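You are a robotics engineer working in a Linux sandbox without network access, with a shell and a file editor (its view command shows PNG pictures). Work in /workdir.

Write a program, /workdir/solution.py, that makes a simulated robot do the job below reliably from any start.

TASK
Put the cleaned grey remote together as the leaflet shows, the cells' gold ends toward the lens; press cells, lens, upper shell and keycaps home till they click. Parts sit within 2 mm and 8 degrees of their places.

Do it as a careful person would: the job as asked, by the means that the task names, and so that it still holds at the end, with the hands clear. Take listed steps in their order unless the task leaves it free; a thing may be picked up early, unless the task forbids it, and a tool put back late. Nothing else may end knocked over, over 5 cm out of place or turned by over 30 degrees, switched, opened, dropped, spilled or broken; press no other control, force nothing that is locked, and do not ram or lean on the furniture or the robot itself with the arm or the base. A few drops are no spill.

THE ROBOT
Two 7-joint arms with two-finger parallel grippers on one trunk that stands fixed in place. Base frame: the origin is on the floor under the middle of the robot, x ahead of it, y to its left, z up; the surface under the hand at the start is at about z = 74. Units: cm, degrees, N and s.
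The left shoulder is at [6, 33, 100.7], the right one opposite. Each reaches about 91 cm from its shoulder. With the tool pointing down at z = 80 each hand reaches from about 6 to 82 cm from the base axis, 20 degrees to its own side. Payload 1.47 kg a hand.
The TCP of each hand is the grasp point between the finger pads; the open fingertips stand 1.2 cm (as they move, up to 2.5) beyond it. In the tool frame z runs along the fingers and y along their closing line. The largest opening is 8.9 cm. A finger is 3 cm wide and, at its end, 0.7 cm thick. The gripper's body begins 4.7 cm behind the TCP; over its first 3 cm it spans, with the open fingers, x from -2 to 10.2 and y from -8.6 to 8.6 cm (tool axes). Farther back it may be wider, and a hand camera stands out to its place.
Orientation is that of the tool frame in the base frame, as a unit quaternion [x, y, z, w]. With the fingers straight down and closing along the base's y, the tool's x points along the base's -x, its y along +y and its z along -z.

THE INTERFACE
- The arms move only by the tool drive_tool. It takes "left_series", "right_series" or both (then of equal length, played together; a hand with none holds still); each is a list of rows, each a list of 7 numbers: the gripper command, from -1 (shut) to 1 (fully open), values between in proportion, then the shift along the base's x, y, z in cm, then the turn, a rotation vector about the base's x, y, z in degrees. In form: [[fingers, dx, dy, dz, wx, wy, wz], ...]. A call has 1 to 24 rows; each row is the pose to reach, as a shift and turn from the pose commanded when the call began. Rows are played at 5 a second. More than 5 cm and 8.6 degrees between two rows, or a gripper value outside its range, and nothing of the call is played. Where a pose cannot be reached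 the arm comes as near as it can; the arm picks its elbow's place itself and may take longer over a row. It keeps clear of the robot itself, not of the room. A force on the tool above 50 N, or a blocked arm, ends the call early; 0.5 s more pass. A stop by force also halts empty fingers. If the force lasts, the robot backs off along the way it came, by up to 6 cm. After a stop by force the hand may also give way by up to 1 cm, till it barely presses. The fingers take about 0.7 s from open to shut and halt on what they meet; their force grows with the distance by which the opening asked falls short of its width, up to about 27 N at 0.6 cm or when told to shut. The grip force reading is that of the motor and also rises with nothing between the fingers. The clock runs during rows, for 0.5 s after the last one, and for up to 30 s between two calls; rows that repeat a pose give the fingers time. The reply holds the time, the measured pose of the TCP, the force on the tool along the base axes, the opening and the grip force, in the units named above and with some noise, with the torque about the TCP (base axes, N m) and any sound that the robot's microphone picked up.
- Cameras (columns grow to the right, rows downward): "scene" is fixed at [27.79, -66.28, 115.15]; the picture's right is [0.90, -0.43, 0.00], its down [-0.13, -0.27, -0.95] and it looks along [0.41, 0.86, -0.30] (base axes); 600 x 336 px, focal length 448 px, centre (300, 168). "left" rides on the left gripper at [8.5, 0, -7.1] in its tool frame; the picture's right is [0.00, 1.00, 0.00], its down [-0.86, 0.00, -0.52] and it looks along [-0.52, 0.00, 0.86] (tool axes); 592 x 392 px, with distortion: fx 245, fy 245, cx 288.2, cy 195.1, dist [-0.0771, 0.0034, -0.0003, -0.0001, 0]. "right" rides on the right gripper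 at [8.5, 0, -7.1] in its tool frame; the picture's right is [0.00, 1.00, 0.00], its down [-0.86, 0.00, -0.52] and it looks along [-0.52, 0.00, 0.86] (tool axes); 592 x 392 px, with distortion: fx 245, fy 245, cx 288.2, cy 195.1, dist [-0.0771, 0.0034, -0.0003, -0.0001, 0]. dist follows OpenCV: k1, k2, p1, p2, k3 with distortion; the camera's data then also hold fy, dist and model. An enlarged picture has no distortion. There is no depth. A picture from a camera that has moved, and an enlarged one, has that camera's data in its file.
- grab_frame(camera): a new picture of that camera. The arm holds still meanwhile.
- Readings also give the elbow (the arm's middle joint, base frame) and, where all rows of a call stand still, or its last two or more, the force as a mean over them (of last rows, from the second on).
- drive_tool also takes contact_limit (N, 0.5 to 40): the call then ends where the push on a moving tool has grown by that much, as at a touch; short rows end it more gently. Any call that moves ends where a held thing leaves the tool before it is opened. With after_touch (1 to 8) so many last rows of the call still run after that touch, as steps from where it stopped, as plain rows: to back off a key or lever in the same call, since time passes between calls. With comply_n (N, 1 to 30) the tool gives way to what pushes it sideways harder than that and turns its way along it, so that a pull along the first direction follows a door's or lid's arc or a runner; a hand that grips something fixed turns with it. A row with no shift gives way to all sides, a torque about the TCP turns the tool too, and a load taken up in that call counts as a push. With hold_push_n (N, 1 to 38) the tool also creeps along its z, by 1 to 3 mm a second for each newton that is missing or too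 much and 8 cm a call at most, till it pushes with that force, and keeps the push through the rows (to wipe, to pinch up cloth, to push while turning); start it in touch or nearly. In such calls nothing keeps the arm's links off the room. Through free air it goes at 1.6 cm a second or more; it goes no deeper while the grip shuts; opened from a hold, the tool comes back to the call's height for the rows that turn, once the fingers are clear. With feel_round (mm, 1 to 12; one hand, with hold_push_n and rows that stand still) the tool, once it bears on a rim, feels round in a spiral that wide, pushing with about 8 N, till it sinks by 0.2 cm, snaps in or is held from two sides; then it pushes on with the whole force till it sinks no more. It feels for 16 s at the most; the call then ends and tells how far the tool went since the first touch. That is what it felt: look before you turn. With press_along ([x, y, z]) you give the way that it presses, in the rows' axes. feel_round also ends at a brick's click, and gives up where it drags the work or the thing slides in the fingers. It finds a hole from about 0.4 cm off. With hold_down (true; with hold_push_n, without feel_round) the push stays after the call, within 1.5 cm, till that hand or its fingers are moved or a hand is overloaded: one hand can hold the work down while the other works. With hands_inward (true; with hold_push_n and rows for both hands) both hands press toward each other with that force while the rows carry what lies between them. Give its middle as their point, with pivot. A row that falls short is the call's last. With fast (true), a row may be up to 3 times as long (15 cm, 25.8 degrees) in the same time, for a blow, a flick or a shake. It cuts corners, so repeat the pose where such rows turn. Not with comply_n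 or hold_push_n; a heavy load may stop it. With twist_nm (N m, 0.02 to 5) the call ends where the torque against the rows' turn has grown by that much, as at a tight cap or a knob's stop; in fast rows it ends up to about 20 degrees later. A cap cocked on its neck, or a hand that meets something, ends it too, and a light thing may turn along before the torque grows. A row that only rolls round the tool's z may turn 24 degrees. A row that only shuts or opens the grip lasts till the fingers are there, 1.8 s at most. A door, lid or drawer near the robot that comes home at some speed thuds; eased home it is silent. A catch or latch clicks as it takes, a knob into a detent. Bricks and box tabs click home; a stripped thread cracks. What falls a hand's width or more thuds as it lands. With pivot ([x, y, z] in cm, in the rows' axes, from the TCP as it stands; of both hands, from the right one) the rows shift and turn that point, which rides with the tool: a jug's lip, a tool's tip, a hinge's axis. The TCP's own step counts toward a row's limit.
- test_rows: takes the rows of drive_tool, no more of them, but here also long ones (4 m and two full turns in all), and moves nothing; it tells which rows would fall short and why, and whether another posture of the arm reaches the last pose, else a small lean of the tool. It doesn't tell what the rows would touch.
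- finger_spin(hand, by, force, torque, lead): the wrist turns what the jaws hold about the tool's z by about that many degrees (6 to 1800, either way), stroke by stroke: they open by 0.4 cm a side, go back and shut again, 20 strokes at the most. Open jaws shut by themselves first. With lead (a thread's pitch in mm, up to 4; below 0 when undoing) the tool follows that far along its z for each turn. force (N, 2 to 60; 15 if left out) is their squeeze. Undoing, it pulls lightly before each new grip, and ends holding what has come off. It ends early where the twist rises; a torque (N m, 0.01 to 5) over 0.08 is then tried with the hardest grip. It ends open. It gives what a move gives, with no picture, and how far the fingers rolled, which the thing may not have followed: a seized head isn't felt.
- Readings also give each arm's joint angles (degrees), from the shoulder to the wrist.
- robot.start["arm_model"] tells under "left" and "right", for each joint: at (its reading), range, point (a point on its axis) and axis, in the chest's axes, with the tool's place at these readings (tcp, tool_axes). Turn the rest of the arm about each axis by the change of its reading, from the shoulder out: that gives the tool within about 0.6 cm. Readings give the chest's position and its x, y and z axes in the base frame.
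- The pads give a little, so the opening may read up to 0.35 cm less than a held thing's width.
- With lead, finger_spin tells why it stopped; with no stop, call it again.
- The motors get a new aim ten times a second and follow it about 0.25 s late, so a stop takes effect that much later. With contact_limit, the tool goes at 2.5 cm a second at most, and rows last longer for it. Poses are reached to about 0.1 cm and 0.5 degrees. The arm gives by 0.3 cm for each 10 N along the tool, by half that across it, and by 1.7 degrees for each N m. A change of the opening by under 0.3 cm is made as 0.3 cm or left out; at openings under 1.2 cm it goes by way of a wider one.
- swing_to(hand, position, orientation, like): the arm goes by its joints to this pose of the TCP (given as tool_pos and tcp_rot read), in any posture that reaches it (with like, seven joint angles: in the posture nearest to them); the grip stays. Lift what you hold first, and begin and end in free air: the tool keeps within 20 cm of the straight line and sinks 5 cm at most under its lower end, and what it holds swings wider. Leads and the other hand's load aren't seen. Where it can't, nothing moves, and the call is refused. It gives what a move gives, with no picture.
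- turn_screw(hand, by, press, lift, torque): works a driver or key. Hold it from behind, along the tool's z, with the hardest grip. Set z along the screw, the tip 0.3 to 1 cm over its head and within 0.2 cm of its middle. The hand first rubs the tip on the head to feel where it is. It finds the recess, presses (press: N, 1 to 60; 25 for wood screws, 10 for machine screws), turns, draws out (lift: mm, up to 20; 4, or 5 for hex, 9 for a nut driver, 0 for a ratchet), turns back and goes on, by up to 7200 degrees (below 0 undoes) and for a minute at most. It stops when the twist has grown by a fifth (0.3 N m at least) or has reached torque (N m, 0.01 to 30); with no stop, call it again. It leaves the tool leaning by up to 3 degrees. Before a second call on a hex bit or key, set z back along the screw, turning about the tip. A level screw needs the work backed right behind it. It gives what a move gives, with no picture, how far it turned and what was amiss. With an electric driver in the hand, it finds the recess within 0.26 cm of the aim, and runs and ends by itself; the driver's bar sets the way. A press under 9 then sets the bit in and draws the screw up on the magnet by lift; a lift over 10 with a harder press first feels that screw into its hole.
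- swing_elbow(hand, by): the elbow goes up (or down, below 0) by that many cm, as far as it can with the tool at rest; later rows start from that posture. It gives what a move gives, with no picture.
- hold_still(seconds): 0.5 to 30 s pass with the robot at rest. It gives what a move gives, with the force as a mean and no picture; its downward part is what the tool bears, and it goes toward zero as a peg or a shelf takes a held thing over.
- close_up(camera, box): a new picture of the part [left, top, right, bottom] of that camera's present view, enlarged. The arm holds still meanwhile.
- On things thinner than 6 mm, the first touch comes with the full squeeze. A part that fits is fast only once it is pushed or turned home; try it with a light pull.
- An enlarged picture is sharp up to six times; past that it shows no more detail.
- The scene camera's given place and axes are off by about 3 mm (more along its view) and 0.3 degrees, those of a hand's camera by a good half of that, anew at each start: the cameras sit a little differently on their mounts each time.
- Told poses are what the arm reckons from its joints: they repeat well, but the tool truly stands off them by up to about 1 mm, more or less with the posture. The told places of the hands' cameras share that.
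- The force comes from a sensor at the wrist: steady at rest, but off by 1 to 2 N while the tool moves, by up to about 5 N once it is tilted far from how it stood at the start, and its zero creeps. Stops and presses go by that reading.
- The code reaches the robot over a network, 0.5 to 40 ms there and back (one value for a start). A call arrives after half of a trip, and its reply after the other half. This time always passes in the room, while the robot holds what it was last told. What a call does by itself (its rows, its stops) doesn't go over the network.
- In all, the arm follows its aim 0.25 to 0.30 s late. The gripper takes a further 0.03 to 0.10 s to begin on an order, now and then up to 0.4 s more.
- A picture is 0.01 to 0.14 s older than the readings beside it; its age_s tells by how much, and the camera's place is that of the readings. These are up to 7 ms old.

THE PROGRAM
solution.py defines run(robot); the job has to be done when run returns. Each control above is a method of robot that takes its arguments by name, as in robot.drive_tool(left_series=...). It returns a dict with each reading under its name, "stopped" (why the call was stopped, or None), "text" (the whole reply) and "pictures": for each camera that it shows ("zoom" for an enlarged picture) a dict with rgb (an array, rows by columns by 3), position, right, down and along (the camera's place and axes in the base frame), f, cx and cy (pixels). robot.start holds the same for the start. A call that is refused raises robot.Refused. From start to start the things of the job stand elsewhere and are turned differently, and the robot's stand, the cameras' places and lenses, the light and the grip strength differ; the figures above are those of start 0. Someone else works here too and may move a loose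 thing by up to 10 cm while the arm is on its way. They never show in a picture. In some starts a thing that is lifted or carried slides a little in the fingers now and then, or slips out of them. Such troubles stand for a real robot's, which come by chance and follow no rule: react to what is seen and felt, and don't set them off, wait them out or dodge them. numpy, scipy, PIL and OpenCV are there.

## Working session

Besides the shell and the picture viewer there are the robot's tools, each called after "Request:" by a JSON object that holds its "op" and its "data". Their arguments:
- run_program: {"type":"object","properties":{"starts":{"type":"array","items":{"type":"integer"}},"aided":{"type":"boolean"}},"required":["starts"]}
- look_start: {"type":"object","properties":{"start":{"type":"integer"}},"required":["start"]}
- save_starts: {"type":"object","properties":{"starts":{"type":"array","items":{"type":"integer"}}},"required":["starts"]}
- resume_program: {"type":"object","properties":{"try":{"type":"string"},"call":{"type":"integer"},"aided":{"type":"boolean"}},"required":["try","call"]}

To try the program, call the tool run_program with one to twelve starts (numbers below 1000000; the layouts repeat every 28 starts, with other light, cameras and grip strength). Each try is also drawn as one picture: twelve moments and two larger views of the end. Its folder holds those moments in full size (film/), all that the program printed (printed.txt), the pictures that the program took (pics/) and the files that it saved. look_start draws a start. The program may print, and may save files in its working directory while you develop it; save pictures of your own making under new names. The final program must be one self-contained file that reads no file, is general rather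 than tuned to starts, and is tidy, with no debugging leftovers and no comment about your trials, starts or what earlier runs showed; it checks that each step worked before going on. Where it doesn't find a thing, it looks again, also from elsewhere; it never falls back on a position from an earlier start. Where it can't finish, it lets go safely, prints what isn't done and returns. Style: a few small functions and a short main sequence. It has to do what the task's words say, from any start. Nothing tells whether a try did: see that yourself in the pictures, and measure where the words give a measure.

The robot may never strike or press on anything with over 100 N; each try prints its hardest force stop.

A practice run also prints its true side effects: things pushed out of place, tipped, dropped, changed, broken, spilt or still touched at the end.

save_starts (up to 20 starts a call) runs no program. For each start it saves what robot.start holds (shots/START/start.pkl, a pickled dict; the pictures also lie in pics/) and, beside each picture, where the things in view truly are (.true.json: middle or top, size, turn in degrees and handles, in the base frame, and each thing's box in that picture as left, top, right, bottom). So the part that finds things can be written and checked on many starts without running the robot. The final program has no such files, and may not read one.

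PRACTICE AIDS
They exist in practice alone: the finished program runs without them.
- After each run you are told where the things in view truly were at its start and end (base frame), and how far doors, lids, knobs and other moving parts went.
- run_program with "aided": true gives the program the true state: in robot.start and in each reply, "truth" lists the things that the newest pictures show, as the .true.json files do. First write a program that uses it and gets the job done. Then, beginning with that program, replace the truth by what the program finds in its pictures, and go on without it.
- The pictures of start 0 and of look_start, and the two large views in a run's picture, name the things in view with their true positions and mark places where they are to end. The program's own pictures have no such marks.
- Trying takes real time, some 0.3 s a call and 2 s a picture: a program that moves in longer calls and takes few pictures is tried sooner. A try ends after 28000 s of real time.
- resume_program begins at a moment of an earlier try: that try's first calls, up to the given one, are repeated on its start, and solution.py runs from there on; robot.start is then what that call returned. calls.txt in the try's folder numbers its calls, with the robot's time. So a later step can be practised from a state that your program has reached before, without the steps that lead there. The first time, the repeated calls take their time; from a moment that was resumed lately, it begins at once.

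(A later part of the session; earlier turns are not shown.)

```bash
cd /workdir && cat src/3_parts.py src/4_see.py
```

```text
# ---------------------------------------------------------------- the parts

class Shape:
    """A convex body about its middle, with x along it and z up.

    `foot` and `top` are the inset and the height of its bevels, and `turns` counts the ways round
    that it fits. `marks` are further outlines that show from above, `bands` those that run round it.
    """

    def __init__(self, size, radius=0, foot=(0, 0), top=(0, 0), turns=1, marks=(), bands=(), solid=True):
        self.size, self.radius, self.bevel = np.array(size, float), radius, foot[0]
        self.turns = spin(Z, np.arange(turns) * 360 / turns)
        self.round, self.big = turns > 4, max(size) > 10
        length, width, height = size
        levels = (foot[0], -height / 2), (0, foot[1] - height / 2), (0, height / 2 - top[1]), (top[0], height / 2)
        points = np.vstack([ring(length - 2 * b, width - 2 * b, max(radius - b, 0), z) for b, z in levels])
        self.points = np.unique(points.round(6), axis=0)
        hull = ConvexHull(self.points)
        normal = hull.equations[:, :3]
        lines = [(*self.points[np.delete(hull.simplices[i], k)], normal[i], normal[j])
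                 for (i, k), j in np.ndenumerate(hull.neighbors)
                 if solid and i < j and angle(normal[i], normal[j]) > 1]
        marks, bands = ([(a, b) for loop in loops for a, b in zip(loop, np.roll(loop, 1, 0)) if norm(a - b) > 1e-4]
                        for loops in (marks, bands))
        lines += [(a, b, Z, Z) for a, b in marks] + [(a, b, *[unit(np.cross(a - b, Z))] * 2) for a, b in bands]
        step, rows = 0.04 + length / 150, []
        for a, b, left, right in lines:
            n = int(np.ceil(norm(b - a) / step))
            rows += [(a + (b - a) * (k + 0.5) / n, (b - a) / n / step, left, right) for k in range(n)]
        self.stations = np.array(rows)
        self.crease = abs(angle(self.stations[:, 2], self.stations[:, 3]) - 12) > 11.5

    def edges(self, view, frame):
        """Points on the lines that a view shows, and the lines' directions there."""
        point, along, left, right = self.stations.transpose(1, 0, 2)
        sight = put(inv(frame), [view.eye]) - point
        a, b = (sight * left).sum(1) > 0, (sight * right).sum(1) > 0
        shown = (a != b) | (a & self.crease)
        return point[shown], along[shown]


PINS = (6.6, 0), (-6.6, -1.2)
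POCKETS = {6.9: (1.68, 1.68, 0.84), 3.2: (3.68, 1.59, 0.79), -0.9: (1.69, 1.69, 0.35),
           -3.7: (1.68, 1.68, 0.84), -6.5: (1.68, 1.68, 0.84)}

CELL = Shape((1.035, 1.035, 4.36), 0.5175, (0.06, 0.06), (0.05, 0.05), turns=24, bands=[disc(1.035, 0.75)])
LENS = Shape((1.99, 0.8, 0.89), foot=(0.08, 0.09), turns=2)
ROUND = Shape((1.6, 1.6, 1.3), 0.8, (0.11, 0.1), (0.08, 0.08), turns=24)
SQUARE = Shape((1.57, 1.57, 1.32), 0.25, (0.07, 0.1), turns=4)
LONG = Shape((3.57, 1.47, 1.34), 0.735, (0.07, 0.12), turns=2)
BOARD = Shape((15, 4.4, 0.2), 0.3, marks=[disc(0.54, 0.1, c) for c in PINS])
KEY_MAT = Shape((15, 4.4, 0.3), 0.3, marks=[disc(0.54, 0.15, c) for c in PINS])
UPPER = Shape((17.6, 5.8, 1.5), 0.9, marks=[ring(*POCKETS[x], 0.75, (x, y)) for x in POCKETS for y in (1.4, -1.4)])
WORK_MAT = Shape((62, 24, MAT - TABLE))

# The lower shell in its jig. Its frame has the origin on the work mat and x toward the lens.
SIDES = 1, -1
JIG = [ring(12, 0.8, 0, 0.7, (0, 3.35 * s)) for s in SIDES] + [ring(0.7, 3.1, 0, 0.7, (9.2 * s, 0)) for s in SIDES]
RIBS = [ring(15.2, 0.18, 0, 1.5, (0, 2.53 * s)) for s in SIDES] + [ring(0.2, 0.8, 0, 1.5, (8.45, 1.5 * s)) for s in SIDES]
LABELS = [ring(length, 1.04, 0, 0.3, (x, 1.1 * s)) for length, x in ((1.48, -1.54), (2.97, -3.765)) for s in SIDES]
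RIM = [ring(17.6, 5.8, 0.9, 1.2), ring(16.6, 4.8, 0.4, 1.2)]
LOWER = Shape((17.6, 5.8, 2.4), 0.9, marks=JIG + RIBS + LABELS + RIM, solid=False)
LOWER_BLOCKS = JIG + RIBS + [ring(17.6, 5.8, 0.9, 0.3), ring(0.5, 5.8, 0, 1.2, (-8.55, 0))]
LOWER_BLOCKS += [ring(17.4, 0.5, 0, 1.2, (0, 2.65 * s)) for s in SIDES]
LOWER_BLOCKS += [ring(0.5, 1.8, 0, 1.2, (8.55, 1.95 * s)) for s in SIDES]
LOWER_BLOCKS += [disc(size, top, c) for c in PINS for size, top in ((1.0, 1.5), (0.5, 2.1))]
LOWER_BLOCKS += [disc(0.6, 1.5, c) for c in ((2, 1.7), (2, -1.7), (-6.6, 1.4))]
LOWER_BLOCKS += [ring(0.6, 0.25, 0, 0.85, (x, 1.1 * s + 0.68 * t)) for x in (-4.6, -1.4) for s in SIDES for t in SIDES]
LOWER_BLOCKS += [ring(0.2, 0.8, 0, 1.2, (x, 1.1 * s)) for x in (-5.4, -0.6) for s in SIDES]

# The leaflet's steps. `seat` is in the lower shell's frame. A part that clicks stands `proud` of it
# until it is pressed, and where the fingers have no room it may be let go from `drop` higher.
Part = namedtuple('Part', 'name shape colour seat proud drop')
STEPS = [Part('cell', CELL, 'gold', pose([-3.04, 1.08 * s, 0.825]) @ spin(Y, 90), 0.45, 0.05) for s in SIDES]
STEPS += [Part('lens', LENS, 'red', pose([8.44, 0, 0.75]) @ spin(Z, 90), 0.1, 0.68),
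          Part('circuit board', BOARD, 'green', pose([0, 0, 1.6]), 0, 0.25),
          Part('key mat', KEY_MAT, 'white', pose([0, 0, 1.85]), 0, 0.1),
          Part('upper shell', UPPER, 'white', pose([0, 0, 1.95]), 0.1, 0)]
STEPS += [Part(colour + ' keycap', shape, colour, pose([x, y, 2.95]), 0.1, 0) for colour, shape, x, y in (
    ('black', ROUND, 6.9, -1.4), ('red', ROUND, 6.9, 1.4), ('green', LONG, 3.2, -1.4), ('blue', LONG, 3.2, 1.4),
    ('yellow', SQUARE, -0.9, -1.4), ('orange', SQUARE, -0.9, 1.4), ('white', ROUND, -3.7, 1.4),
    ('white', ROUND, -3.7, -1.4), ('white', ROUND, -6.5, 1.4), ('white', ROUND, -6.5, -1.4))]


# ---------------------------------------------------------------- seeing

# Bounds on a pixel's share of red, its share of green, green less blue, and its brightness (the mat's: 1).
COLOURS = {
    'teal': ((0.0, 0.33), (0.325, 0.40), (-0.07, 0.07), (0.1, 9)),
    'wood': ((0.445, 0.58), (0.295, 0.35), (0.08, 0.19), (0.5, 9)),
    'blue': ((0.0, 0.36), (0.2, 0.36), (-1, -0.075), (0.1, 9)),
    'green': ((0.0, 0.42), (0.41, 1), (0.08, 1), (0.1, 9)),
    'red': ((0.40, 1), (0.0, 0.29), (-1, 0.12), (0.1, 9)),
    'orange': ((0.58, 1), (0.22, 0.315), (0.16, 1), (0.3, 9)),
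    'yellow': ((0.44, 1), (0.368, 0.5), (0.24, 1), (0.3, 9)),
    'gold': ((0.44, 0.62), (0.325, 0.368), (0.185, 0.32), (0.4, 9)),
    'white': ((0.345, 0.445), (0.31, 0.355), (0, 0.115), (0.75, 9)),
    'black': ((0.335, 0.49), (0.29, 0.37), (-0.03, 0.14), (0, 0.78))}
TEAL = np.array([0.275, 0.356, 0.369])
COMPASS = disc(2, 0)[:, :2].reshape(4, 9, 2)[:, :8].reshape(-1, 2).astype(np.float32)
RANDOM = np.random.default_rng(0)


class View:
    """An enlarged picture from a hand's camera."""

    def __init__(self, picture, arm):
        self.arm, self.tool, self.opening = arm, arm.tool, arm.opening
        self.told = np.array(picture['position'])
        self.axes = np.array([picture['right'], picture['down'], picture['along']]).T
        self.f, self.centre = picture['f'], np.array([picture['cx'], picture['cy']])
        self.rgb = cv2.GaussianBlur(picture['rgb'].astype(np.float32), (0, 0), 0.7)
        self.grain = 0.3 + np.median(norm(self.rgb[2:] - self.rgb[:-2], axis=2))
        self.clear = np.zeros(self.rgb.shape[:2], np.uint8)
        self.clear[3:-3, 3:-3] = 1

    @property
    def eye(self):
        return self.told + self.tool[:3, :3] @ self.arm.mount

    def project(self, points):
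        q = (points - self.eye) @ self.axes
        return q[..., :2] / np.maximum(q[..., 2:], 0.5) * self.f + self.centre

    def ray(self, uv):
        return unit(np.insert((np.array(uv, float) - self.centre) / self.f, 2, 1, -1) @ self.axes.T)

    def on_level(self, uv, z):
        ray = self.ray(uv)
        return self.eye + ray * (z - self.eye[2]) / np.minimum(ray[..., 2:], -0.1)

    def from_hand(self):
        """The same view in the tool's frame."""
        view, back = copy(self), inv(self.tool)
        view.told, view.axes, view.tool = put(back, [self.told])[0], back[:3, :3] @ self.axes, np.eye(4)
        return view

    def shifted(self, pixels):
        view = copy(self)
        view.centre = self.centre + pixels
        return view

    def without(self, blocks=()):
        """The same view with what the fingers and these convex bodies hide left out."""
        view, cover = copy(self), np.zeros_like(self.clear)
        for block in [*blocks, *(put(self.tool, b) for b in finger_blocks(self.opening))]:
            fill(cover, self.project(block), 1)
        view.clear = self.clear & (1 - cv2.dilate(cover, np.ones((7, 7))))
        return view

    def mask(self, colour):
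        rgb = cv2.GaussianBlur(self.rgb, (0, 0), 0.8) * self.arm.gain + 1e-3
        bright = rgb.sum(2)
        r, g, b = rgb.transpose(2, 0, 1) / bright
        within = [(low < v) & (v < high) for v, (low, high) in zip((r, g, g - b, bright), COLOURS[colour])]
        return np.all(within, 0) & (self.clear > 0)


def find_edges(view, points, along, reach):
    """Looks across projected lines: their pixels and normals, the way to the nearest edge, and its strength."""
    uv = view.project(points)
    tangent = unit(view.project(points + 0.01 * along) - uv)
    normal = tangent[:, ::-1] * [1, -1]
    s = np.arange(-reach - 1.5, reach + 1.6, 0.5)
    line = uv[:, None] + s[:, None] * normal[:, None]
    profile = sum(cv2.remap(view.rgb, (line + t * tangent[:, None]).astype(np.float32), None, cv2.INTER_LINEAR,
                            borderMode=cv2.BORDER_REPLICATE) for t in np.arange(-4.5, 5, 1.5)) / 7
    slope, s = norm(profile[:, 4:] - profile[:, :-4], axis=2) / view.grain, s[3:-3]
    before, here, after = slope[:, :-2], slope[:, 1:-1], slope[:, 2:]
    merit = np.where((here >= before) & (here > after), here ** 2 / (here ** 2 + 9), 0) * np.exp(-1.5 * (s / reach) ** 2)
    best = np.arange(len(uv)), merit.argmax(1)
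    shift = 0.25 * (before - after)[best] / np.minimum((before - 2 * here + after)[best], -1e-6)
    strength = np.where(merit[best] > 0, 1 - 1 / (1 + (here[best] / 1.5) ** 4), 0)
    return uv, normal, s[best[1]] + np.clip(shift, -0.5, 0.5), strength


def match(view, edges, frame, reach):
    """Per point of a model's lines: how a step of the frame and a shift of the picture move it across
    its line, the way to the edge (pixels), that edge's strength, and the length that the point stands for."""
    points, along = edges(view, frame)
    points, along = put(frame, points), along @ frame[:3, :3].T
    pixel = np.clip(view.project(points), 0, np.array(view.clear.shape[::-1]) - 1).astype(int)
    shown = view.clear[pixel[:, 1], pixel[:, 0]] > 0
    if not shown.any():
        return np.zeros((0, 11))
    points, along = points[shown], along[shown]
    uv, normal, offset, strength = find_edges(view, points, along, reach)
    gradient = np.stack([((view.project(points + 0.001 * a) - uv) * normal).sum(1) / 0.001 for a in (X, Y, Z)], 1)
    length = norm(np.cross(along, unit(points - view.eye)), axis=1)
    return np.c_[gradient, np.cross(points - frame[:3, 3], gradient), normal, offset, strength, length]


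Fit = namedtuple('Fit', 'pose share evidence shifts')
FLAT, FREE = [0.2, 0.2, 0.005, 0.02, 0.02, 5], [0.2, 0.2, 0.2, 8, 8, 8]       # spreads for `fit`


def fit(views, edges, guess, spread, reaches=(0.25,), start=None):
    """Draws a model's lines onto the edges in the views, from up to `reach` cm away.

    `spread` tells how far the pose is likely to be from the guess (three shifts, three turns).
    Several views may each be a little out of place, as the arms are.
    """
    frame, n = guess if start is None else start, len(views)
    scales = np.array([view.f / norm(view.eye - frame[:3, 3]) for view in views])
    prior = np.r_[spread[:3], np.radians(spread[3:]), np.repeat(scales * (0.05 if n > 1 else 1e-4), 2)] ** -2.0
    shifts = np.zeros((n, 2))
    for reach in np.outer(reaches, [1, 1, 0.7, 0.5, 0.3, 0.15, 0, 0]).ravel():
        pixels = np.maximum(3, np.round(reach * scales))
        found = [match(view.shifted(s), edges, frame, r) for view, s, r in zip(views, shifts, pixels)]
        offset, strength, length = np.vstack(found)[:, 8:].T
        gradient = np.c_[np.vstack(found)[:, :6], block_diag(*[f[:, 6:8] for f in found])]
        soft, step = np.repeat(pixels, [len(f) for f in found]) / 3, np.zeros(6 + 2 * n)
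        for k in (2, 1.3, 1):
            weight = 0.2 * strength * length / (1 + ((offset - gradient @ step) / (k * soft)) ** 2) ** 2
            step = np.linalg.solve(gradient.T * weight @ gradient + np.diag(prior), gradient.T @ (weight * offset)
                                   + prior * np.r_[between(frame, guess), -shifts.ravel()])
        frame, shifts = moved(frame, step[:6]), shifts + step[6:].reshape(n, 2)
    seen = strength * np.exp(-((offset - gradient @ step) / 1.2) ** 2)
    return Fit(frame, seen @ length / (length.sum() + 10), (seen - 0.3) @ length, shifts)


def overlap(view, sums, points, frames):
    """Sums a picture over the outline of a convex body in many poses; `sums` run along its rows."""
    uv = view.project(put(frames, points)).astype(np.float32)
    corner = np.take_along_axis(uv, (COMPASS @ uv.transpose(0, 2, 1)).argmax(2)[..., None], 1)
    side = np.roll(corner, -1, 1) - corner
    top, height = corner[..., 1].min(1), np.ptp(corner[..., 1], axis=1)
    y = top[:, None] + height[:, None] * np.linspace(0.025, 0.975, 20, dtype=np.float32)
    down, up = side[..., 1] > 0.01, side[..., 1] < -0.01
    x = corner[..., :1] + (y[:, None] - corner[..., 1:]) * (side[..., 0] / np.where(down | up, side[..., 1], 1))[..., None]
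    ends = np.where(down[..., None], x, 1e4).min(1), np.where(up[..., None], x, -1e4).max(1)
    right, left = (cv2.remap(sums, e, y, cv2.INTER_LINEAR, borderMode=cv2.BORDER_REPLICATE) for e in ends)
    return (right - left).mean(1) * height


def evolve(score, frames, spread):
    """Breeds the best-scoring pose from a crowd of them."""
    for size in np.geomspace(1, 0.07, 12):
        frames = np.repeat(frames[np.argsort(-score(frames))[:15]], 10, 0)
        steps = RANDOM.normal(size=(len(frames), 6)) * size * spread
        steps *= RANDOM.random(steps.shape) < 0.6
        steps[::10] = 0
        frames = moved(frames, steps)
    values = score(frames)
    return frames[values.argmax()], values.max()


def patches(view, colour, z):
    """Outline and area of each patch of a colour, as seen on the level z."""
    mask = cv2.morphologyEx(view.mask(colour).astype(np.uint8), cv2.MORPH_OPEN, np.ones((5, 5)))
    for contour in cv2.findContours(mask, cv2.RETR_CCOMP, cv2.CHAIN_APPROX_NONE)[0]:
        if cv2.contourArea(contour, True) < 0:
            outline = view.on_level(contour[:, 0], z)
            yield outline, cv2.contourArea(outline[:, :2].astype(np.float32))


def rectangle(points, z):
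    """Pose of the smallest rectangle round some points, with x along it."""
    centre, (a, b), turn = cv2.minAreaRect(points[:, :2].astype(np.float32))
    return pose([*centre, z]) @ spin(Z, turn + 90 * (b > a))


def regions(views):
    """The work mat's outline, and outline, area and share of green of every big thing."""
    corner, step = np.array([35, -50]), 0.15
    y, x = np.mgrid[:730, :440] * step
    ground = np.dstack([x + corner[0], y + corner[1], 0 * x + MAT + 0.3])
    seen = np.zeros((4,) + x.shape, np.uint8)
    for view in views:
        uv = view.project(ground).astype(np.float32)
        for layer, mask in zip(seen, (view.clear, view.mask('teal'), view.mask('wood'), view.mask('green'))):
            layer |= cv2.remap(mask.astype(np.uint8), uv, None, cv2.INTER_NEAREST)
    shown, teal, wood, green = seen
    solid = cv2.morphologyEx(shown & (1 - (teal | wood)), cv2.MORPH_OPEN, np.ones((3, 3)))
    for contour in cv2.findContours(solid, cv2.RETR_EXTERNAL, cv2.CHAIN_APPROX_SIMPLE)[0]:
        cv2.drawContours(solid, [contour], 0, 1, -1)
    solid = cv2.morphologyEx(solid, cv2.MORPH_OPEN, cv2.getStructuringElement(cv2.MORPH_ELLIPSE, (17, 17)))
    count, labels = cv2.connectedComponents(solid)
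    teal = cv2.morphologyEx(teal, cv2.MORPH_OPEN, np.ones((19, 19)))
    big = [labels == k for k in range(1, count)]
    return ground[teal > 0], [(ground[b], b.sum() * step ** 2, green[b].mean()) for b in big]


def middle(views, colour, near):
    """Where the lines of sight through the nearest patch of a colour meet."""
    a, b = np.diag([1e-4, 1e-4, 0.01]), np.array([1e-4, 1e-4, 0.01]) * near
    for view in views:
        centres = [outline.mean(0) for outline, area in patches(view, colour, near[2]) if 0.25 < area < 15]
        if centres:
            ray = unit(min(centres, key=lambda c: norm(c - near)) - view.eye)
            a, b = a + np.eye(3) - np.outer(ray, ray), b + view.eye - ray * (ray @ view.eye)
    return np.linalg.solve(a, b)


def colour_score(shape, colour, views, near):
    """A function that tells how well poses of a part cover its colours in the views, in square cm."""
    paint = [(colour, shape.points)]
    if shape is CELL:
        paint = [('gold', np.maximum(shape.points, [-9, -9, 0.75])), ('black', np.minimum(shape.points, [9, 9, 0.75]))]
    layers = [(view, np.cumsum(view.mask(c) - 0.3 * view.clear, 1, np.float32), points,
               (norm(view.eye - near) / view.f) ** 2 / len(views)) for view in views for c, points in paint]
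    return lambda frames: sum(scale * overlap(view, sums, points, frames) for view, sums, points, scale in layers)


def flatten(shape, frame):
    """The nearest pose in which a part lies flat on the table, the work mat or, if it is a plate, its supports."""
    up = frame[2, :3]
    faces = np.array([unit(up * [1, 1, 0]), Z] if shape.round else [X, Y, Z])
    face = frame[:3, :3] @ faces[abs(faces @ up).argmax()]
    frame = moved(frame, np.r_[0, 0, 0, unit(np.cross(face * face[2], Z)) * np.arccos(min(1, abs(face[2])))])
    bottom = put(frame, shape.points)[:, 2].min() + shape.size[2] / 2 * (shape is LOWER)
    rises = np.array([TABLE, MAT, MAT + SUPPORT * (shape in (BOARD, KEY_MAT))]) - bottom
    return pose(min(rises, key=abs) * Z) @ frame


def locate(shape, colour, views, near):
    """Fits for the ways that a small part may lie, the likeliest first."""
    centre, score = middle(views, colour, near), colour_score(shape, colour, views, near)
    found = []
    for attitude, flat in product((np.eye(4), spin(X, 90), spin(Y, 90)), (True, False)):
        spread = np.array([0.2, 0.2, 0.2, 0 if flat else 0.3, 0 if flat else 0.3, 0.2])
        frames = pose(centre) @ spin(Z, RANDOM.uniform(0, 360, 200)) @ attitude @ pose([0, 0, -1.5 * (shape is CELL)])
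        found.append((*evolve(score, moved(frames, RANDOM.normal(size=(200, 6)) * spread), spread), flat))
    best, fits = max(value for _, value, _ in found), []
    for frame, value, flat in found:
        for roll in {CELL: [0], LENS: [0, 90, 180, 270]}.get(shape, [0, 180]) * bool(value >= best - 0.25 * abs(best)):
            guess = frame @ spin(X, roll)
            result = fit(views, shape.edges, *((flatten(shape, guess), FLAT) if flat else (guess, FREE)), (0.25, 0.1))
            worth = result.evidence * (1 if flat else 0.87) + 15 * len(views) * (score(result.pose[None])[0] - best)
            fits.append(result._replace(evidence=worth))
    return sorted(fits, key=lambda f: -f.evidence)


def at_rest(views, shape, frame):
    """A fitted pose, made quite flat where it nearly is."""
    flat = flatten(shape, frame)
    step = between(frame, flat)
    if abs(step[2]) > 0.2 + 0.1 * shape.big or norm(step[3:]) * shape.size.max() > 0.15 + 0.3 * shape.big:
        return frame
    return fit(views, shape.edges, flat, FLAT, (0.2,)).pose
```

```bash
cd /workdir && cat src/5_plan.py
```

```text
# ---------------------------------------------------------------- planning

HOVER = 3.5         # height of a hand over its goal before it goes down
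DETOUR = 11         # cost above which a part is rather laid down and gripped anew


class Relief:
    """The height of everything on the table."""
    CORNER, CELL = np.array([10, -75]), 0.05

    def __init__(self, blocks):
        self.height = np.full((3000, 2000), TABLE, np.float32)
        for block in sorted(blocks, key=lambda b: b[:, 2].max()):
            fill(self.height, (block[:, :2] - self.CORNER) / self.CELL, float(block[:, 2].max()))

    def at(self, points):
        i = np.clip(((points[..., :2] - self.CORNER) / self.CELL + 0.5).astype(int), 0, [1999, 2999])
        return self.height[i[..., 1], i[..., 0]]

    def gap(self, frames, points):
        """How high the points of each frame keep above it all."""
        batches = (put(some, points) for some in np.array_split(frames, len(frames) // 1000 + 1))
        return np.concatenate([(p[..., 2] - self.at(p)).min(-1) for p in batches])


def hand_points(arm):
    """Points on the hand and on what it holds."""
    held = put(inv(arm.load.grip), arm.load.shape.points[::3]) if arm.load else np.zeros((0, 3))
    return np.vstack([BODY, finger_points(arm.opening, 0)[::3], held])


def travel(arm, goal, relief):
    """Swings the hand to a pose, by way of higher ones where it would come near something."""
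    best = None
    for lift in (0, 3, 7, 12, 18):
        ends = np.array([pose(unit(SHOULDER[arm.side] + 40 * Z - t[:3, 3]) * lift) @ t for t in (arm.tool, goal)])
        q, strain = postures(arm.side, ends)
        if not lift:
            q[0], strain[0] = arm.joints, 0
        if np.isfinite(strain).all():
            gaps = relief.gap(tool_at(arm.side, np.linspace(q[0], q[1], 30)), hand_points(arm))
            room = min(0, gaps.min() - min(1.3, gaps[0] - 0.25, gaps[-1] - 0.25))
            if best is None or room > best[0]:
                best = room, lift, ends, q[1]
    if best is None or best[0] < -0.6:
        raise Trouble(f'no clear way for the {arm.side} arm')
    _, lift, ends, joints = best
    if lift:
        arm.line(ends[0])
    arm.swing(ends[1], joints)
    if lift:
        arm.line(goal)


def viewpoint(arm, point, distance, slant, earlier, relief):
    """Cost and tool pose of a slanting look at a point, from another side than the earlier views."""
    bearing, tilt, yaw, back, aside = RANDOM.uniform([0, 0, 0, -2, -35], [360, 45, 360, 22, 35], (3000, 5)).T
    frames = spin(Z, bearing) @ spin(Y, tilt) @ spin(Z, yaw) @ DOWN
    sight = (frames @ spin(Y, -back) @ spin(X, aside))[:, :3, 2]
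    tools = pose(point - distance * sight) @ frames @ pose(-CAMERA)
    q, cost = postures(arm.side, tools)
    cost += abs(q - arm.joints).max(1) / 120 + abs(angle(sight, -Z) - slant) / 8
    for view in earlier:
        cost += np.maximum(0, 1.6 * slant - angle(sight, point - view.eye)) / 12
    line = point - sight[:, None] * np.linspace(1.5, distance, 20)[:, None]
    cost += 3 * np.clip(0.7 - (line[..., 2] - relief.at(line)).min(1), 0, 2)
    cost[relief.gap(tools, hand_points(arm)) < 1.6] = np.inf
    return cost.min(), tools[cost.argmin()]


def grips(shape):
    """For each way to shut the fingers on a part: its width there, tool poses in its frame and their costs."""
    half = shape.size / 2
    faces = [(1, spin(Y, 0))] + [(0, spin(Z, 90))] * int(half[0] > half[1]) + [(2, spin(X, 90)), (2, spin(X, -90))]
    for axis, facing in [faces[0], (1, spin(Z, 180))] if shape.big else faces:
        rolls = [0] if shape.round and axis == 2 else np.arange(0, 360, 7.5)
        roll, aside, beyond = lattice(rolls, [0, -0.6, 0.6, -1.0, 1.0, -1.2], np.arange(-0.3, 0.46, 0.075)).T
        tools = facing @ spin(Y, roll) @ pose(np.c_[-aside, 0 * roll, beyond - tip(2 * half[axis])])
        face = shape.points[shape.points[:, axis] > half[axis] - 0.002]
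        touch = put(inv(tools), lattice(*np.linspace(face.min(0), face.max(0), 5).T))
        bite = np.minimum(1.4 - abs(touch[..., 0]), tip(2 * half[axis]) - 0.1 - touch[..., 2]).max(1)
        cost = 12 * np.maximum(0, 0.55 - bite) ** 2 + 0.5 * abs(aside) - 0.5 * np.minimum(bite, 1)
        yield 2 * half[axis], tools[bite > 0.05], cost[bite > 0.05]


def reach(frames, holds, fingers, relief, drop):
    """Per arm and grip: the least cost among a part's like poses, and the tool pose that has it."""
    tools = frames[:, None] @ holds
    tilt = angle(tools[..., :3, 2], -Z)
    gap = np.full(tilt.shape, -np.inf)
    gap[tilt < 55] = relief.gap(tools[tilt < 55], fingers)
    free = gap >= -drop
    free[free] = relief.gap(tools[free], BODY) > 0.7
    options = {}
    for side in SHOULDER:
        cost = np.full(tilt.shape, np.inf)
        cost[free] = np.maximum(postures(side, tools[free])[1], postures(side, pose(HOVER * Z) @ tools[free])[1])
        cost += tilt / 30 + 4 * np.maximum(0, 0.25 - gap)
        best = cost.argmin(0), np.arange(len(holds))
        options[side] = cost[best], tools[best]
    return options


def landing(part, frames):
    """How many tippings from upright a part will lie when let go in these poses, and how near it is to falling otherwise."""
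    half, up = part.shape.size / 2, np.vstack([part.seat[2, :3], frames[:, 2, :3]])
    if part.shape.round:
        up = np.c_[norm(up[:, :2], axis=1), 0 * up[:, 0], up[:, 2]]
    face = np.eye(3)[(abs(up) / half).argmax(1)] * np.sign(up)
    lean = (abs(up) * (face == 0) / (half - part.shape.bevel)).max(1) / (up * face / half).sum(1)
    return 1 - face[1:] @ face[0], lean[1:]


def free_spots(part, relief):
    """Places with level ground all round."""
    spots = lattice(np.arange(40, 73, 3), np.arange(-39, 40, 3), [0])
    around = lattice(*[np.arange(-4.5, 5, 0.75) * (2.2 if part.shape.big else 1)] * 2, [0])
    heights = relief.at(spots[:, None] + around)
    spots[:, 2] = heights.max(1)
    return spots[(np.ptp(heights, axis=1) < 0.02) & (spots[:, 2] < MAT + 0.02)]


def laying(side, part, width, holds, costs, relief, near, seat):
    """The best way to lay a part down, as near upright as may be: its cost, the grip's index and the tool pose."""
    spots, fingers, best = free_spots(part, relief), finger_points(width, 0.3), (np.inf, 0, None)
    far = min(SHOULDER.values(), key=lambda s: norm(s - seat))
    spot_cost = norm(spots - near, axis=1) / 40 + np.maximum(0, norm((spots - far)[:, :2], axis=1) - 60) / 3
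    spot, yaw = lattice(range(len(spots)), [0, -25, 25, -60, 60]).reshape(-1, 2).T
    spot = spot.astype(int)
    for tilt in np.r_[-15:46:7.5, 50:66:3]:
        tool = spin(Y, -tilt) @ DOWN
        frames = tool @ inv(holds)
        tippings, lean = landing(part, frames)
        low = put(frames, part.shape.points)[..., 2].min(1)
        fall = np.maximum(0, low - put(tool, fingers)[:, 2].min() + 0.06)
        cost = costs + 10 * tippings + 8 * fall + 2 * lean + 25 * np.maximum(0, lean - 0.55) + 20 * (fall > 0.3)
        i = cost.argmin()
        if cost[i] < best[0] and len(spots):
            centred = pose([*-frames[i, :2, 3], fall[i] - low[i]]) @ tool
            tools = pose(spots[spot]) @ spin(Z, heading(side, spots[spot]) + yaw) @ centred
            strain = np.maximum(postures(side, tools)[1], postures(side, pose(HOVER * Z) @ tools)[1])
            total = cost[i] + strain + spot_cost[spot] + np.where(relief.gap(tools, BODY) > 0.5, 0, np.inf)
            best = min(best, (total.min(), i, tools[total.argmin()]), key=lambda b: b[0])
    return best


Move = namedtuple('Move', 'cost side shape width slack grip pick place direct')


def plan(part, frame, seat, relief, busy, whim, slack=0.3):
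    """How to take a part straight to its seat, or else to a place from where that is easier.

    `busy` is the arm at work, `whim` how far the choice is left to chance, and `slack` the room
    between each open finger and the part.
    """
    shape, picks, moves = part.shape, [], []
    for width, holds, costs in grips(shape):
        costs = costs + whim * RANDOM.random(len(costs))
        take = reach(frame @ shape.turns, holds, finger_points(width, slack), relief, -0.03)
        give = reach(pose(part.proud * Z) @ seat @ shape.turns, holds, finger_points(width, 0), relief, part.drop + 1e-3)
        lengthwise = part.drop and abs(part.seat[0] @ holds[0, :, 1]) > 0.9      # no room for that in the lower shell
        for side in SHOULDER:
            cost = costs + take[side][0] + 0.7 * (side != busy)
            free = np.isfinite(cost)
            picks.append((side, width, holds[free], cost[free], take[side][1][free]))
            cost = cost + give[side][0] + (np.inf if lengthwise else 0)
            i = cost.argmin()
            moves.append(Move(cost[i], side, shape, width, slack, holds[i], take[side][1][i], give[side][1][i], True))
    if min(move.cost for move in moves) > DETOUR:
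        for side, width, holds, costs, tools in (pick for pick in picks if len(pick[2])):
            cost, i, place = laying(side, part, width, holds, costs, relief, frame[:3, 3], seat[:3, 3])
            moves.append(Move(cost + DETOUR, side, shape, width, slack, holds[i], tools[i], place, False))
    move = min(moves, key=lambda m: m.cost)
    if np.isfinite(move.cost):
        return move
    if slack > 0.2:
        return plan(part, frame, seat, relief, busy, whim, 0.1)
    raise Trouble('there is no room to take hold')


def pressing(side, point, facing, relief):
    """Cost and tool pose that put the shut fingertips on a point."""
    options = [(0, x) for x in (0, -0.6, 0.6, -1, 1)] + [(t, -1.4 * np.sign(t)) for t in (-20, -10, 10, 20, 30)]
    yaw, tilt, aside = np.array([(yaw, *option) for yaw in range(0, 360, 45) for option in options]).T
    tools = pose(point, facing) @ spin(Z, yaw) @ spin(Y, -tilt) @ DOWN @ pose(np.c_[-aside, 0 * yaw, 0 * yaw - tip(0)])
    cost = postures(side, tools)[1] + abs(tilt) / 20 + abs(aside) / 2 + (yaw % 90) / 30
    cost += 10 * np.clip(0.2 - relief.gap(tools, finger_points(0, 0.1)), 0, None)
    return cost + np.where(relief.gap(tools, BODY) > 0.7, 0, np.inf), tools
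```

```bash
cd /workdir && cat src/6_job.py
```

```text
# ---------------------------------------------------------------- the workplace

PARK = {'left': pose([36, 45, 102]) @ DOWN, 'right': pose([36, -45, 102]) @ DOWN}


class Thing:
    """A loose thing: a patch of colour at first, a shape with its pose after a close look."""

    def __init__(self, colour, block, shape=None):
        self.colour, self.block, self.shape = colour, block, shape
        self.pose, self.doubt = None, 0

    @property
    def place(self):
        return (self.block.min(0) + self.block.max(0)) / 2

    def put_at(self, shape, frame):
        self.shape, self.pose, self.block, self.doubt = shape, frame, put(frame, shape.points), 0
        return self

    def forget(self, below=None):
        """Marks it for a new look, where it was or below a point."""
        if below is not None:
            self.block = prism(self.block + below - self.place, min(below[2] - MAT, 2.5))
        self.pose, self.shape = None, self.shape if self.shape and self.shape.big else None
        return self


def prism(outline, top):
    """The body between an outline on the work mat and a height above it."""
    flat = cv2.convexHull(outline[:, :2].astype(np.float32))[:, 0]
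    return np.vstack([np.insert(flat, 2, z, 1) for z in (MAT, MAT + top)])


def small_things(views, ground, mat):
    """One thing for each small patch of a part's colour. Those on something else or far off are in doubt."""
    things = []
    for colour in sorted({part.colour for part in STEPS}):
        found = [patch for view in views for patch in patches(view, colour, MAT + 0.65) if 0.3 < patch[1] < 12]
        for outline, area in sorted(found, key=lambda patch: -patch[1]):
            thing = Thing(colour, prism(outline, 1.45))
            below = np.median(ground.at(outline)) - MAT
            beyond = norm(np.maximum(0, abs(put(inv(mat), [thing.place])[0]) - WORK_MAT.size / 2))
            thing.doubt = abs(np.log(area / 3)) + beyond / 5 + 10 * (below > 0.2)
            if below < 4 and thing.place[1] > -48 and all(
                    norm(other.place - thing.place) > 1.7 for other in things if other.colour == colour):
                things.append(thing)
    return things


class Workplace:
    """Both arms, and what their cameras have found on the table."""

    def __init__(self, robot):
        self.arms = {side: Arm(robot, side) for side in SHOULDER}
        self.arm = self.arms['left']
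        self.mat = self.remote = None
        self.fixed, self.things, self.seated = [], [], []

    def relief(self, but=None):
        blocks = self.fixed + [t.block for t in self.things + self.seated if t is not but and t.doubt < 10]
        return Relief(blocks + ([] if self.mat is None else [put(self.mat, WORK_MAT.points)]))

    def use(self, side):
        """Gives the work to one arm; the other one stands back."""
        for arm in self.arms.values():
            if arm.side != side and norm(arm.tool - PARK[arm.side]) > 1:
                travel(arm, PARK[arm.side], self.relief())
        self.arm = self.arms.get(side)
        return self.arm

    def scan(self, side):
        """Pictures of one half of the table. The fingers and the mat's colour also gauge the camera."""
        arm, views, mounts = self.use(side), [], []
        arm.grip(5)
        rows = [(50, 12), (59, 23), (69, 33)]
        for (x, tilt), y in zip(rows + rows[::-1], np.repeat([33, 11], 3) * np.sign(SHOULDER[side][1])):
            tools = pose([x, y, 106] + RANDOM.uniform(-2, 2, (12, 3))) @ spin(Y, -tilt) @ DOWN @ pose(-CAMERA)
            travel(arm, tools[postures(side, tools)[1].argmin()], self.relief())
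            views.append(arm.snap(put(arm.tool, [CAMERA + [-7, 0, 32.3]])[0], 12).without())
            if self.mat is None and x != 59:
                close = arm.snap(put(arm.tool, [[1, 0, 1]])[0], 2.6).from_hand()
                mounts.append(arm.mount - fit([close], finger_edges, np.eye(4), [0.3] * 3 + [0.01] * 3, (0.45,)).pose[:3, 3])
        if mounts:
            arm.mount = np.median(mounts, 0)
            arm.gain = np.float32(TEAL / np.median(np.vstack([view.rgb[view.mask('teal')] for view in views]), 0))
            log('gauge', side, arm.mount, np.ptp(mounts, axis=0), 1 / arm.gain)  #D
        return views

    def survey(self):
        """Takes stock of the table anew."""
        views = [view for side in sorted(SHOULDER, key=lambda s: s != self.arm.side) for view in self.scan(side)]
        mat, big = regions(views)
        if len(mat) < 10000:
            raise Trouble('the work mat is not to be seen')
        first, self.things = self.mat is None, []
        if first:
            self.mat = rectangle(mat, (TABLE + MAT) / 2)
        for outline, area, green in big:
            place = outline.mean(0)
            log('region', place, round(area), round(green, 2))  #D
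            if place[0] > self.mat[0, 3] + 14 and green < 0.5:
                self.fixed += [prism(outline, 0) + [0.56 * k, 0, k] for k in range(26)] * first     # the leaflet leans back
            elif 45 < area < 160 and (self.remote is None or norm(place - self.remote[:3, 3]) > 3):
                shape = BOARD if green > 0.5 else KEY_MAT if area < 88 else UPPER if area < 117 or not first else LOWER
                self.things.append(Thing('green' if shape is BOARD else 'white', prism(outline, 2.1), shape))
        self.things += small_things(views, self.relief(), self.mat)
        log('spots', ' '.join(f'{t.colour}{t.place[:2].round(1)}{t.doubt:.1f}' for t in self.things if t.doubt < 10))  #D

    def look(self, point, distance, slant, span, earlier):
        """A close-up of a point, by the arm that has the easier way to it."""
        relief = self.relief()
        options = {side: viewpoint(arm, point, distance, slant, earlier, relief) for side, arm in self.arms.items()}
        side = min(options, key=lambda s: options[s][0] + 2 * (s != self.arm.side))
        if np.isinf(options[side][0]):
            raise Trouble('it lies out of reach')
        travel(self.use(side), options[side][1], relief)
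        return self.arm.snap(point, span).without()

    def examine_big(self, thing):
        """Finds the pose of a shell, the circuit board or the key mat."""
        shape, views = thing.shape, []
        guess = rectangle(thing.block, MAT + 0.8 * (shape is not LOWER))
        for count in range(1, 5):
            views.append(self.look(guess[:3, 3], 27, 22, 9.5, views))
            if count > 1:
                fits = [fit(views, shape.edges, guess @ spin(Z, turn), [0.4, 0.4, 0.4, 2, 2, 2], (0.45, 0.2)) for turn in (0, 180)]
                rival, best = sorted(fits, key=lambda f: f.evidence)
                log('big', shape.size, best.pose[:3, 3], f'q {best.share:.2f} ev {best.evidence:.0f} {rival.evidence:.0f}')  #D
                if best.share > 0.5 and best.evidence > rival.evidence + 10:
                    break
        if best.share < 0.35:
            return self.things.remove(thing)
        thing.put_at(shape, at_rest(views, shape, best.pose))
        compare(thing)  #D

    def examine_small(self, thing):
        """Looks at a patch from several sides, until it is plain what lies there and which way up."""
        shapes = list(dict.fromkeys(p.shape for p in STEPS if p.colour == thing.colour and not p.shape.big))
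        near, views = thing.place, []
        for count in range(1, 6):
            views.append(self.look(near, 16, 42, 1.1 + 0.7 * shapes[0].size.max(), views))
            if not any(area > 0.25 for _, area in patches(views[0], thing.colour, near[2])):
                log('absent', thing.colour, near)  #D
                return self.things.remove(thing)
            near = middle(views, thing.colour, near)
            if count > 1:
                fits = [(f, shape) for shape in shapes for f in locate(shape, thing.colour, views, near)]
                best, shape = max(fits, key=lambda pair: pair[0].evidence)
                rivals = [f.evidence for f, s in fits if s is not shape or angle(f.pose[:3, 2], best.pose[:3, 2]) > 30]
                log('small', thing.colour, shape.size, f'n {count} tilt {angle(best.pose[:3, 2], Z):.0f} q {best.share:.2f} ev {best.evidence:.0f} {max(rivals, default=0):.0f}')  #D
                if best.evidence > max(rivals, default=0) + 25 and best.share > 0.55 or count > 2 and best.share < 0.4:
                    break
        keep(views, shape, best)  #D
        if best.share < 0.4 or any(norm(t.place - best.pose[:3, 3]) < 0.7 for t in self.things + self.seated if t.pose is not None):
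            return self.things.remove(thing)
        frame = at_rest(views, shape, best.pose)
        thing.put_at(shape, frame @ spin(Z, np.degrees(np.arctan2(frame[2, 1], frame[2, 0])) * shape.round))
        compare(thing)  #D
        self.note_surroundings(thing, views)

    def note_surroundings(self, thing, views):
        """Drops the patches that a part explains; notes the chocks and the mat's edge near it."""
        own = Relief([put(thing.pose, thing.shape.points * (1 + 0.7 / thing.shape.size))])
        self.things = [t for t in self.things if t.shape or own.at(t.place) == TABLE]
        views = [view.without([thing.block]) for view in views]
        self.mat = fit(views, WORK_MAT.edges, self.remote @ pose([0, 0, (TABLE - MAT) / 2]) @ spin(Z, 90),
                       [0.2, 0.2, 0.01, 0.01, 0.01, 0.3], (0.35,)).pose
        for view in views:
            for outline, area in patches(view, 'black', MAT + 0.17):
                speck = outline.mean(0)
                if 0.04 < area < 0.5 and (abs(put(inv(self.mat), [speck])[0, :2]) < WORK_MAT.size[:2] / 2 - 1).all() \
                        and norm(speck - self.remote[:3, 3]) > 10:
                    self.fixed.append(disc(0.5, MAT + 0.33, speck[:2]))

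    def examine(self, thing):
        (self.examine_big if thing.shape and thing.shape.big else self.examine_small)(thing)

    def find(self, shape, colour):
        """A loose thing of this kind, with its pose and those of its close neighbours known."""
        for search in range(4):
            for thing in sorted(self.things, key=lambda t: t.doubt):
                if thing in self.things and thing.pose is None and thing.colour == colour \
                        and thing.shape is (shape if shape.big else None) and (thing.doubt < 10 or search > 1):
                    self.examine(thing)
                if thing in self.things and thing.pose is not None and (thing.shape, thing.colour) == (shape, colour):
                    for other in sorted(self.things, key=lambda t: t.colour != 'gold'):
                        if other in self.things and not other.shape and other.doubt < 10 and not shape.big \
                                and norm((other.block[:, None] - thing.block)[..., :2], axis=2).min() < 1.3:
                            self.examine(other)
                    return thing
            self.survey()
        raise Trouble('it is nowhere to be seen')

    def find_remote(self):
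        shell = self.find(LOWER, 'white')
        self.things.remove(shell)
        self.remote = shell.pose
        self.fixed += [put(self.remote, block) for block in LOWER_BLOCKS]


# ---------------------------------------------------------------- the job

ENTRY = 1.5         # height over its goal from which a hand goes down slowly


def descend(arm, goal, beyond, force, way=-Z):
    """Goes gently to a pose and `beyond` it, unless it touches something; tells how far short it ends."""
    arm.line(pose(-ENTRY * way) @ goal, step=0.5, contact_limit=6)
    if not arm.stopped:
        arm.settle(pose(-ENTRY * way) @ goal)
        arm.line(pose(beyond * way) @ goal, step=0.1, contact_limit=force)
    log('descend', (arm.tool - goal)[:3, 3], arm.force, arm.stopped)  #D
    return (goal - arm.tool)[:3, 3] @ way


def pick(place, thing, move):
    """Takes a part, after a last look at it from above."""
    arm, shape = place.use(move.side), thing.shape
    across = move.pick[:3, 1]
    way = unit(across * across[2] - Z)
    arm.grip(move.width + 2 * move.slack)
    travel(arm, pose(-HOVER * way) @ move.pick, place.relief())
    view = arm.snap(thing.place, 1.2 + 0.4 * shape.size.max()).without()
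    seen = fit([view], shape.edges, thing.pose, FLAT, (0.3, 0.1))
    cover = 1 if shape.big else colour_score(shape, thing.colour, [view], thing.place)(seen.pose[None])[0]
    log('relook', between(thing.pose, seen.pose)[:3], f'q {seen.share:.2f} cover {cover:.2f}')  #D
    keep([view], shape, seen)  #D
    if seen.share < 0.35 or cover < 0 or norm(between(thing.pose, seen.pose)) > 0.4:
        raise Trouble('it no longer lies where it was')
    goal = seen.pose @ inv(thing.pose) @ move.pick
    if descend(arm, goal, 0, 3, way) > 0.2:
        raise Trouble('the fingers met something on their way down')
    arm.grip(0)
    log('closed', arm.opening, arm.force)  #D
    if not -0.4 < arm.opening - move.width < 0.25:
        arm.grip(move.width + 2 * move.slack)
        raise Trouble('the fingers missed it')
    arm.load = move._replace(grip=move.grip @ pose((inv(goal) @ arm.tool)[:3, 3] * [1, 0, 1]))
    place.things.remove(thing)
    if shape.big and thing.block[:, 2].min() > MAT + 0.3:
        place.fixed.append(prism(thing.block, SUPPORT))
    arm.shift(-HOVER * way, step=1)


def in_hand(arm):
    """Pose of the held part in the tool frame, as the hand's camera sees it."""
    shape, guess = arm.load.shape, inv(arm.load.grip)
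    view = arm.snap(put(arm.tool, [guess[:3, 3] + 2 * X * shape.big])[0], 0.9 + 0.33 * shape.size.max()).from_hand()
    seen = fit([view], shape.edges, guess, [0.1, 0.02, 0.003, 0.3, 0.1, 0.3], (0.15,))
    slid = fit([view], shape.edges, guess, [0.3, 0.02, 0.3, 0.3, 8, 0.3], (0.6, 0.3, 0.12))
    log('in hand', between(guess, seen.pose)[:3], f'q {seen.share:.2f}', between(guess, slid.pose)[:3], f'pitch {np.degrees(between(guess, slid.pose)[4]):.1f} q {slid.share:.2f}')  #D
    if shape.big or slid.share > seen.share + 0.12 or abs(seen.pose - guess)[0, 3] > 0.16:
        seen = slid
        if not shape.big: log('SLID')  #D
    keep([view], shape, seen)  #D
    if seen.share < 0.3:
        raise Trouble('it has shifted in the fingers')
    arm.load = arm.load._replace(grip=inv(seen.pose))
    return seen.pose


def sight_remote(place, point, span):
    """The remote's pose as the working arm's camera sees it."""
    arm = place.arm
    hidden = [put(arm.tool @ inv(arm.load.grip), arm.load.shape.points)] if arm.load else []
    upper = [thing for thing in place.seated if thing.shape is UPPER]
    shape, guess = (UPPER, upper[0].pose) if upper else (LOWER, place.remote)
    hidden += [thing.block for thing in place.seated[place.seated.index(upper[0]) + 1 if upper else 0:]]
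    view = arm.snap(point, span).without(hidden)
    seen = fit([view], shape.edges, guess, [0.15, 0.15, 0.003, 0.02, 0.02, 0.4], (0.3, 0.1))
    log('remote', between(guess, seen.pose)[:3], np.degrees(between(guess, seen.pose)[3:]), f'q {seen.share:.2f}')  #D
    keep([view], shape, seen)  #D
    if seen.share < 0.3:
        raise Trouble('its seat is not to be made out')
    return seen.pose @ inv(guess) @ place.remote


def let_go(arm):
    width, arm.load = arm.load.width, None
    arm.grip(width + 0.55)
    arm.shift(HOVER * Z, step=1)


def insert(place, part):
    """Sets the held part into its seat, and tells where that is."""
    arm, relief = place.arm, place.relief()
    aside = place.remote[:3, 1] * np.sign(SHOULDER[arm.side][1]) * 7 * part.shape.big
    for offset in (0, 0.09, -0.09, 0.17, -0.17):        # along the line of sight, where the camera is least sure
        travel(arm, pose(HOVER * Z + aside) @ arm.load.place, relief)
        held = in_hand(arm)
        seat = sight_remote(place, (place.remote @ part.seat)[:3, 3], 7 if part.shape.big else 3.5) @ part.seat
        tools = pose(part.proud * Z) @ seat @ part.shape.turns @ inv(held)
        goal = min(tools, key=lambda tool: norm((tool - arm.tool)[:3, :3]))
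        arm.load = arm.load._replace(place=goal)
        goal = pose(offset * unit(goal[:3, 0] * [1, 1, 0])) @ goal
        rest = max(0, -relief.gap(goal[None], finger_points(arm.load.width, 0))[0])
        if np.isinf(postures(arm.side, goal[None])[1][0]):
            break
        if part.shape.big:
            arm.line(pose(HOVER * Z) @ goal)
        short = descend(arm, goal, 0.3, 2.5)
        log('short', round(short, 2), 'rest', round(rest, 2))  #D
        if short < min(rest, part.drop + 0.1) + 0.2:
            let_go(arm)
            return seat
        arm.shift(HOVER * Z, step=1)
    raise Trouble('it does not go into its seat')


def press(place, part, seat):
    """Presses a part home with the shut fingers until it clicks."""
    relief, options = place.relief(), []
    top = np.r_[seat[:2, 3], put(seat, part.shape.points)[:, 2].max() + part.proud]
    for side, arm in place.arms.items():
        costs, tools = pressing(side, top, place.remote[:3, :3], relief)
        costs += norm(tools[:, :3, :3] - arm.tool[:3, :3], axis=(1, 2)) / 2 + 2 * (arm is not place.arm)
        options.append((costs.min(), side, tools[costs.argmin()]))
    _, side, goal = min(options)
    clicked = place.arm.clicked
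    arm = place.use(side)
    arm.clicked = clicked
    arm.grip(0)
    travel(arm, pose(2.2 * Z) @ goal, relief)
    rest = arm.force
    short = descend(arm, goal, 0.4, 3)
    way, depth = -Z - 0.27 * unit((top - SHOULDER[arm.side]) * [1, 1, 0]), 0
    while short < 0.35 and not arm.clicked and norm(arm.force - rest) < 40 and depth < 3:
        arm.shift(0.25 * way)
        depth += 0.25
    log('pressed', arm.clicked, (arm.tool - goal)[:3, 3], arm.force - rest, depth)  #D
    arm.shift(-depth * way + HOVER * Z, step=1)
    if not arm.clicked:
        raise Trouble('it does not click home')


def check(place, part, seat):
    """Makes sure by eye that a part lies in its seat."""
    seen = fit([place.arm.snap(seat[:3, 3], 7).without()], part.shape.edges, seat, [0.2, 0.2, 0.1, 1, 1, 1], (0.3, 0.1))
    log('check', between(seat, seen.pose)[:3], np.degrees(between(seat, seen.pose)[3:]), f'q {seen.share:.2f}')  #D
    if seen.share < 0.35 or norm(between(seat, seen.pose)[:3]) > 0.3:
        raise Trouble('it does not lie in its seat')


def lay_down(place, part, goal=None):
    """Lays the held part on a free spot."""
    arm, move, relief = place.arm, place.arm.load, place.relief()
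    if goal is None:
        seat = (place.remote @ part.seat)[:3, 3]
        goal = laying(arm.side, part, move.width, move.grip[None], np.zeros(1), relief, arm.tool[:3, 3], seat)[2]
    if goal is not None:
        travel(arm, pose(HOVER * Z) @ goal, relief)
        descend(arm, goal, 0.4, 2)
    place.things.append(Thing(part.colour, put(arm.tool @ inv(move.grip), part.shape.points), part.shape if part.shape.big else None))
    let_go(arm)


def assemble(place, part):
    """Brings one part home, from wherever it lies or comes to lie."""
    for attempt in range(10):
        thing, seat = None, place.remote @ part.seat
        try:
            if place.arm.load:
                lay_down(place, part)
            thing = place.find(part.shape, part.colour)
            move = plan(part, thing.pose, seat, place.relief(thing), place.arm.side, 0.3 * attempt)
            log('PLAN', part.name, move.side, f'cost {move.cost:.1f} w {move.width} direct {move.direct}', inv(move.grip)[:3, 3], f'tilts {angle(move.pick[:3, 2], -Z):.0f} {angle(move.place[:3, 2], -Z):.0f}')  #D
            pick(place, thing, move)
            if not move.direct:
                lay_down(place, part, move.place)
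                continue
            place.arm.clicked = False
            sighted = insert(place, part)
            (press if part.proud else check)(place, part, sighted)
            place.seated.append(thing.put_at(part.shape, seat))
            return
        except (Trouble, place.arm.robot.Refused) as trouble:
            print(f'{part.name}: {trouble}')
            if thing in place.things:
                thing.forget()
            elif thing and not place.arm.load:
                place.things.append(thing.forget(put(place.arm.tool, [[0, 0, 2.5]])[0]))
            place.arm.shift(HOVER * Z, step=1)
    raise Trouble(f'the {part.name} could not be fitted')


def run(robot):
    place = Workplace(robot)
    try:
        place.find_remote()
        for part in STEPS:
            assemble(place, part)
    except (Trouble, robot.Refused) as trouble:
        print(f'{trouble}; not done:', ', '.join(part.name for part in STEPS[len(place.seated):]))
        if place.arm.load:
            lay_down(place, STEPS[len(place.seated)])
    place.use(None)
    final(place)  #D
```

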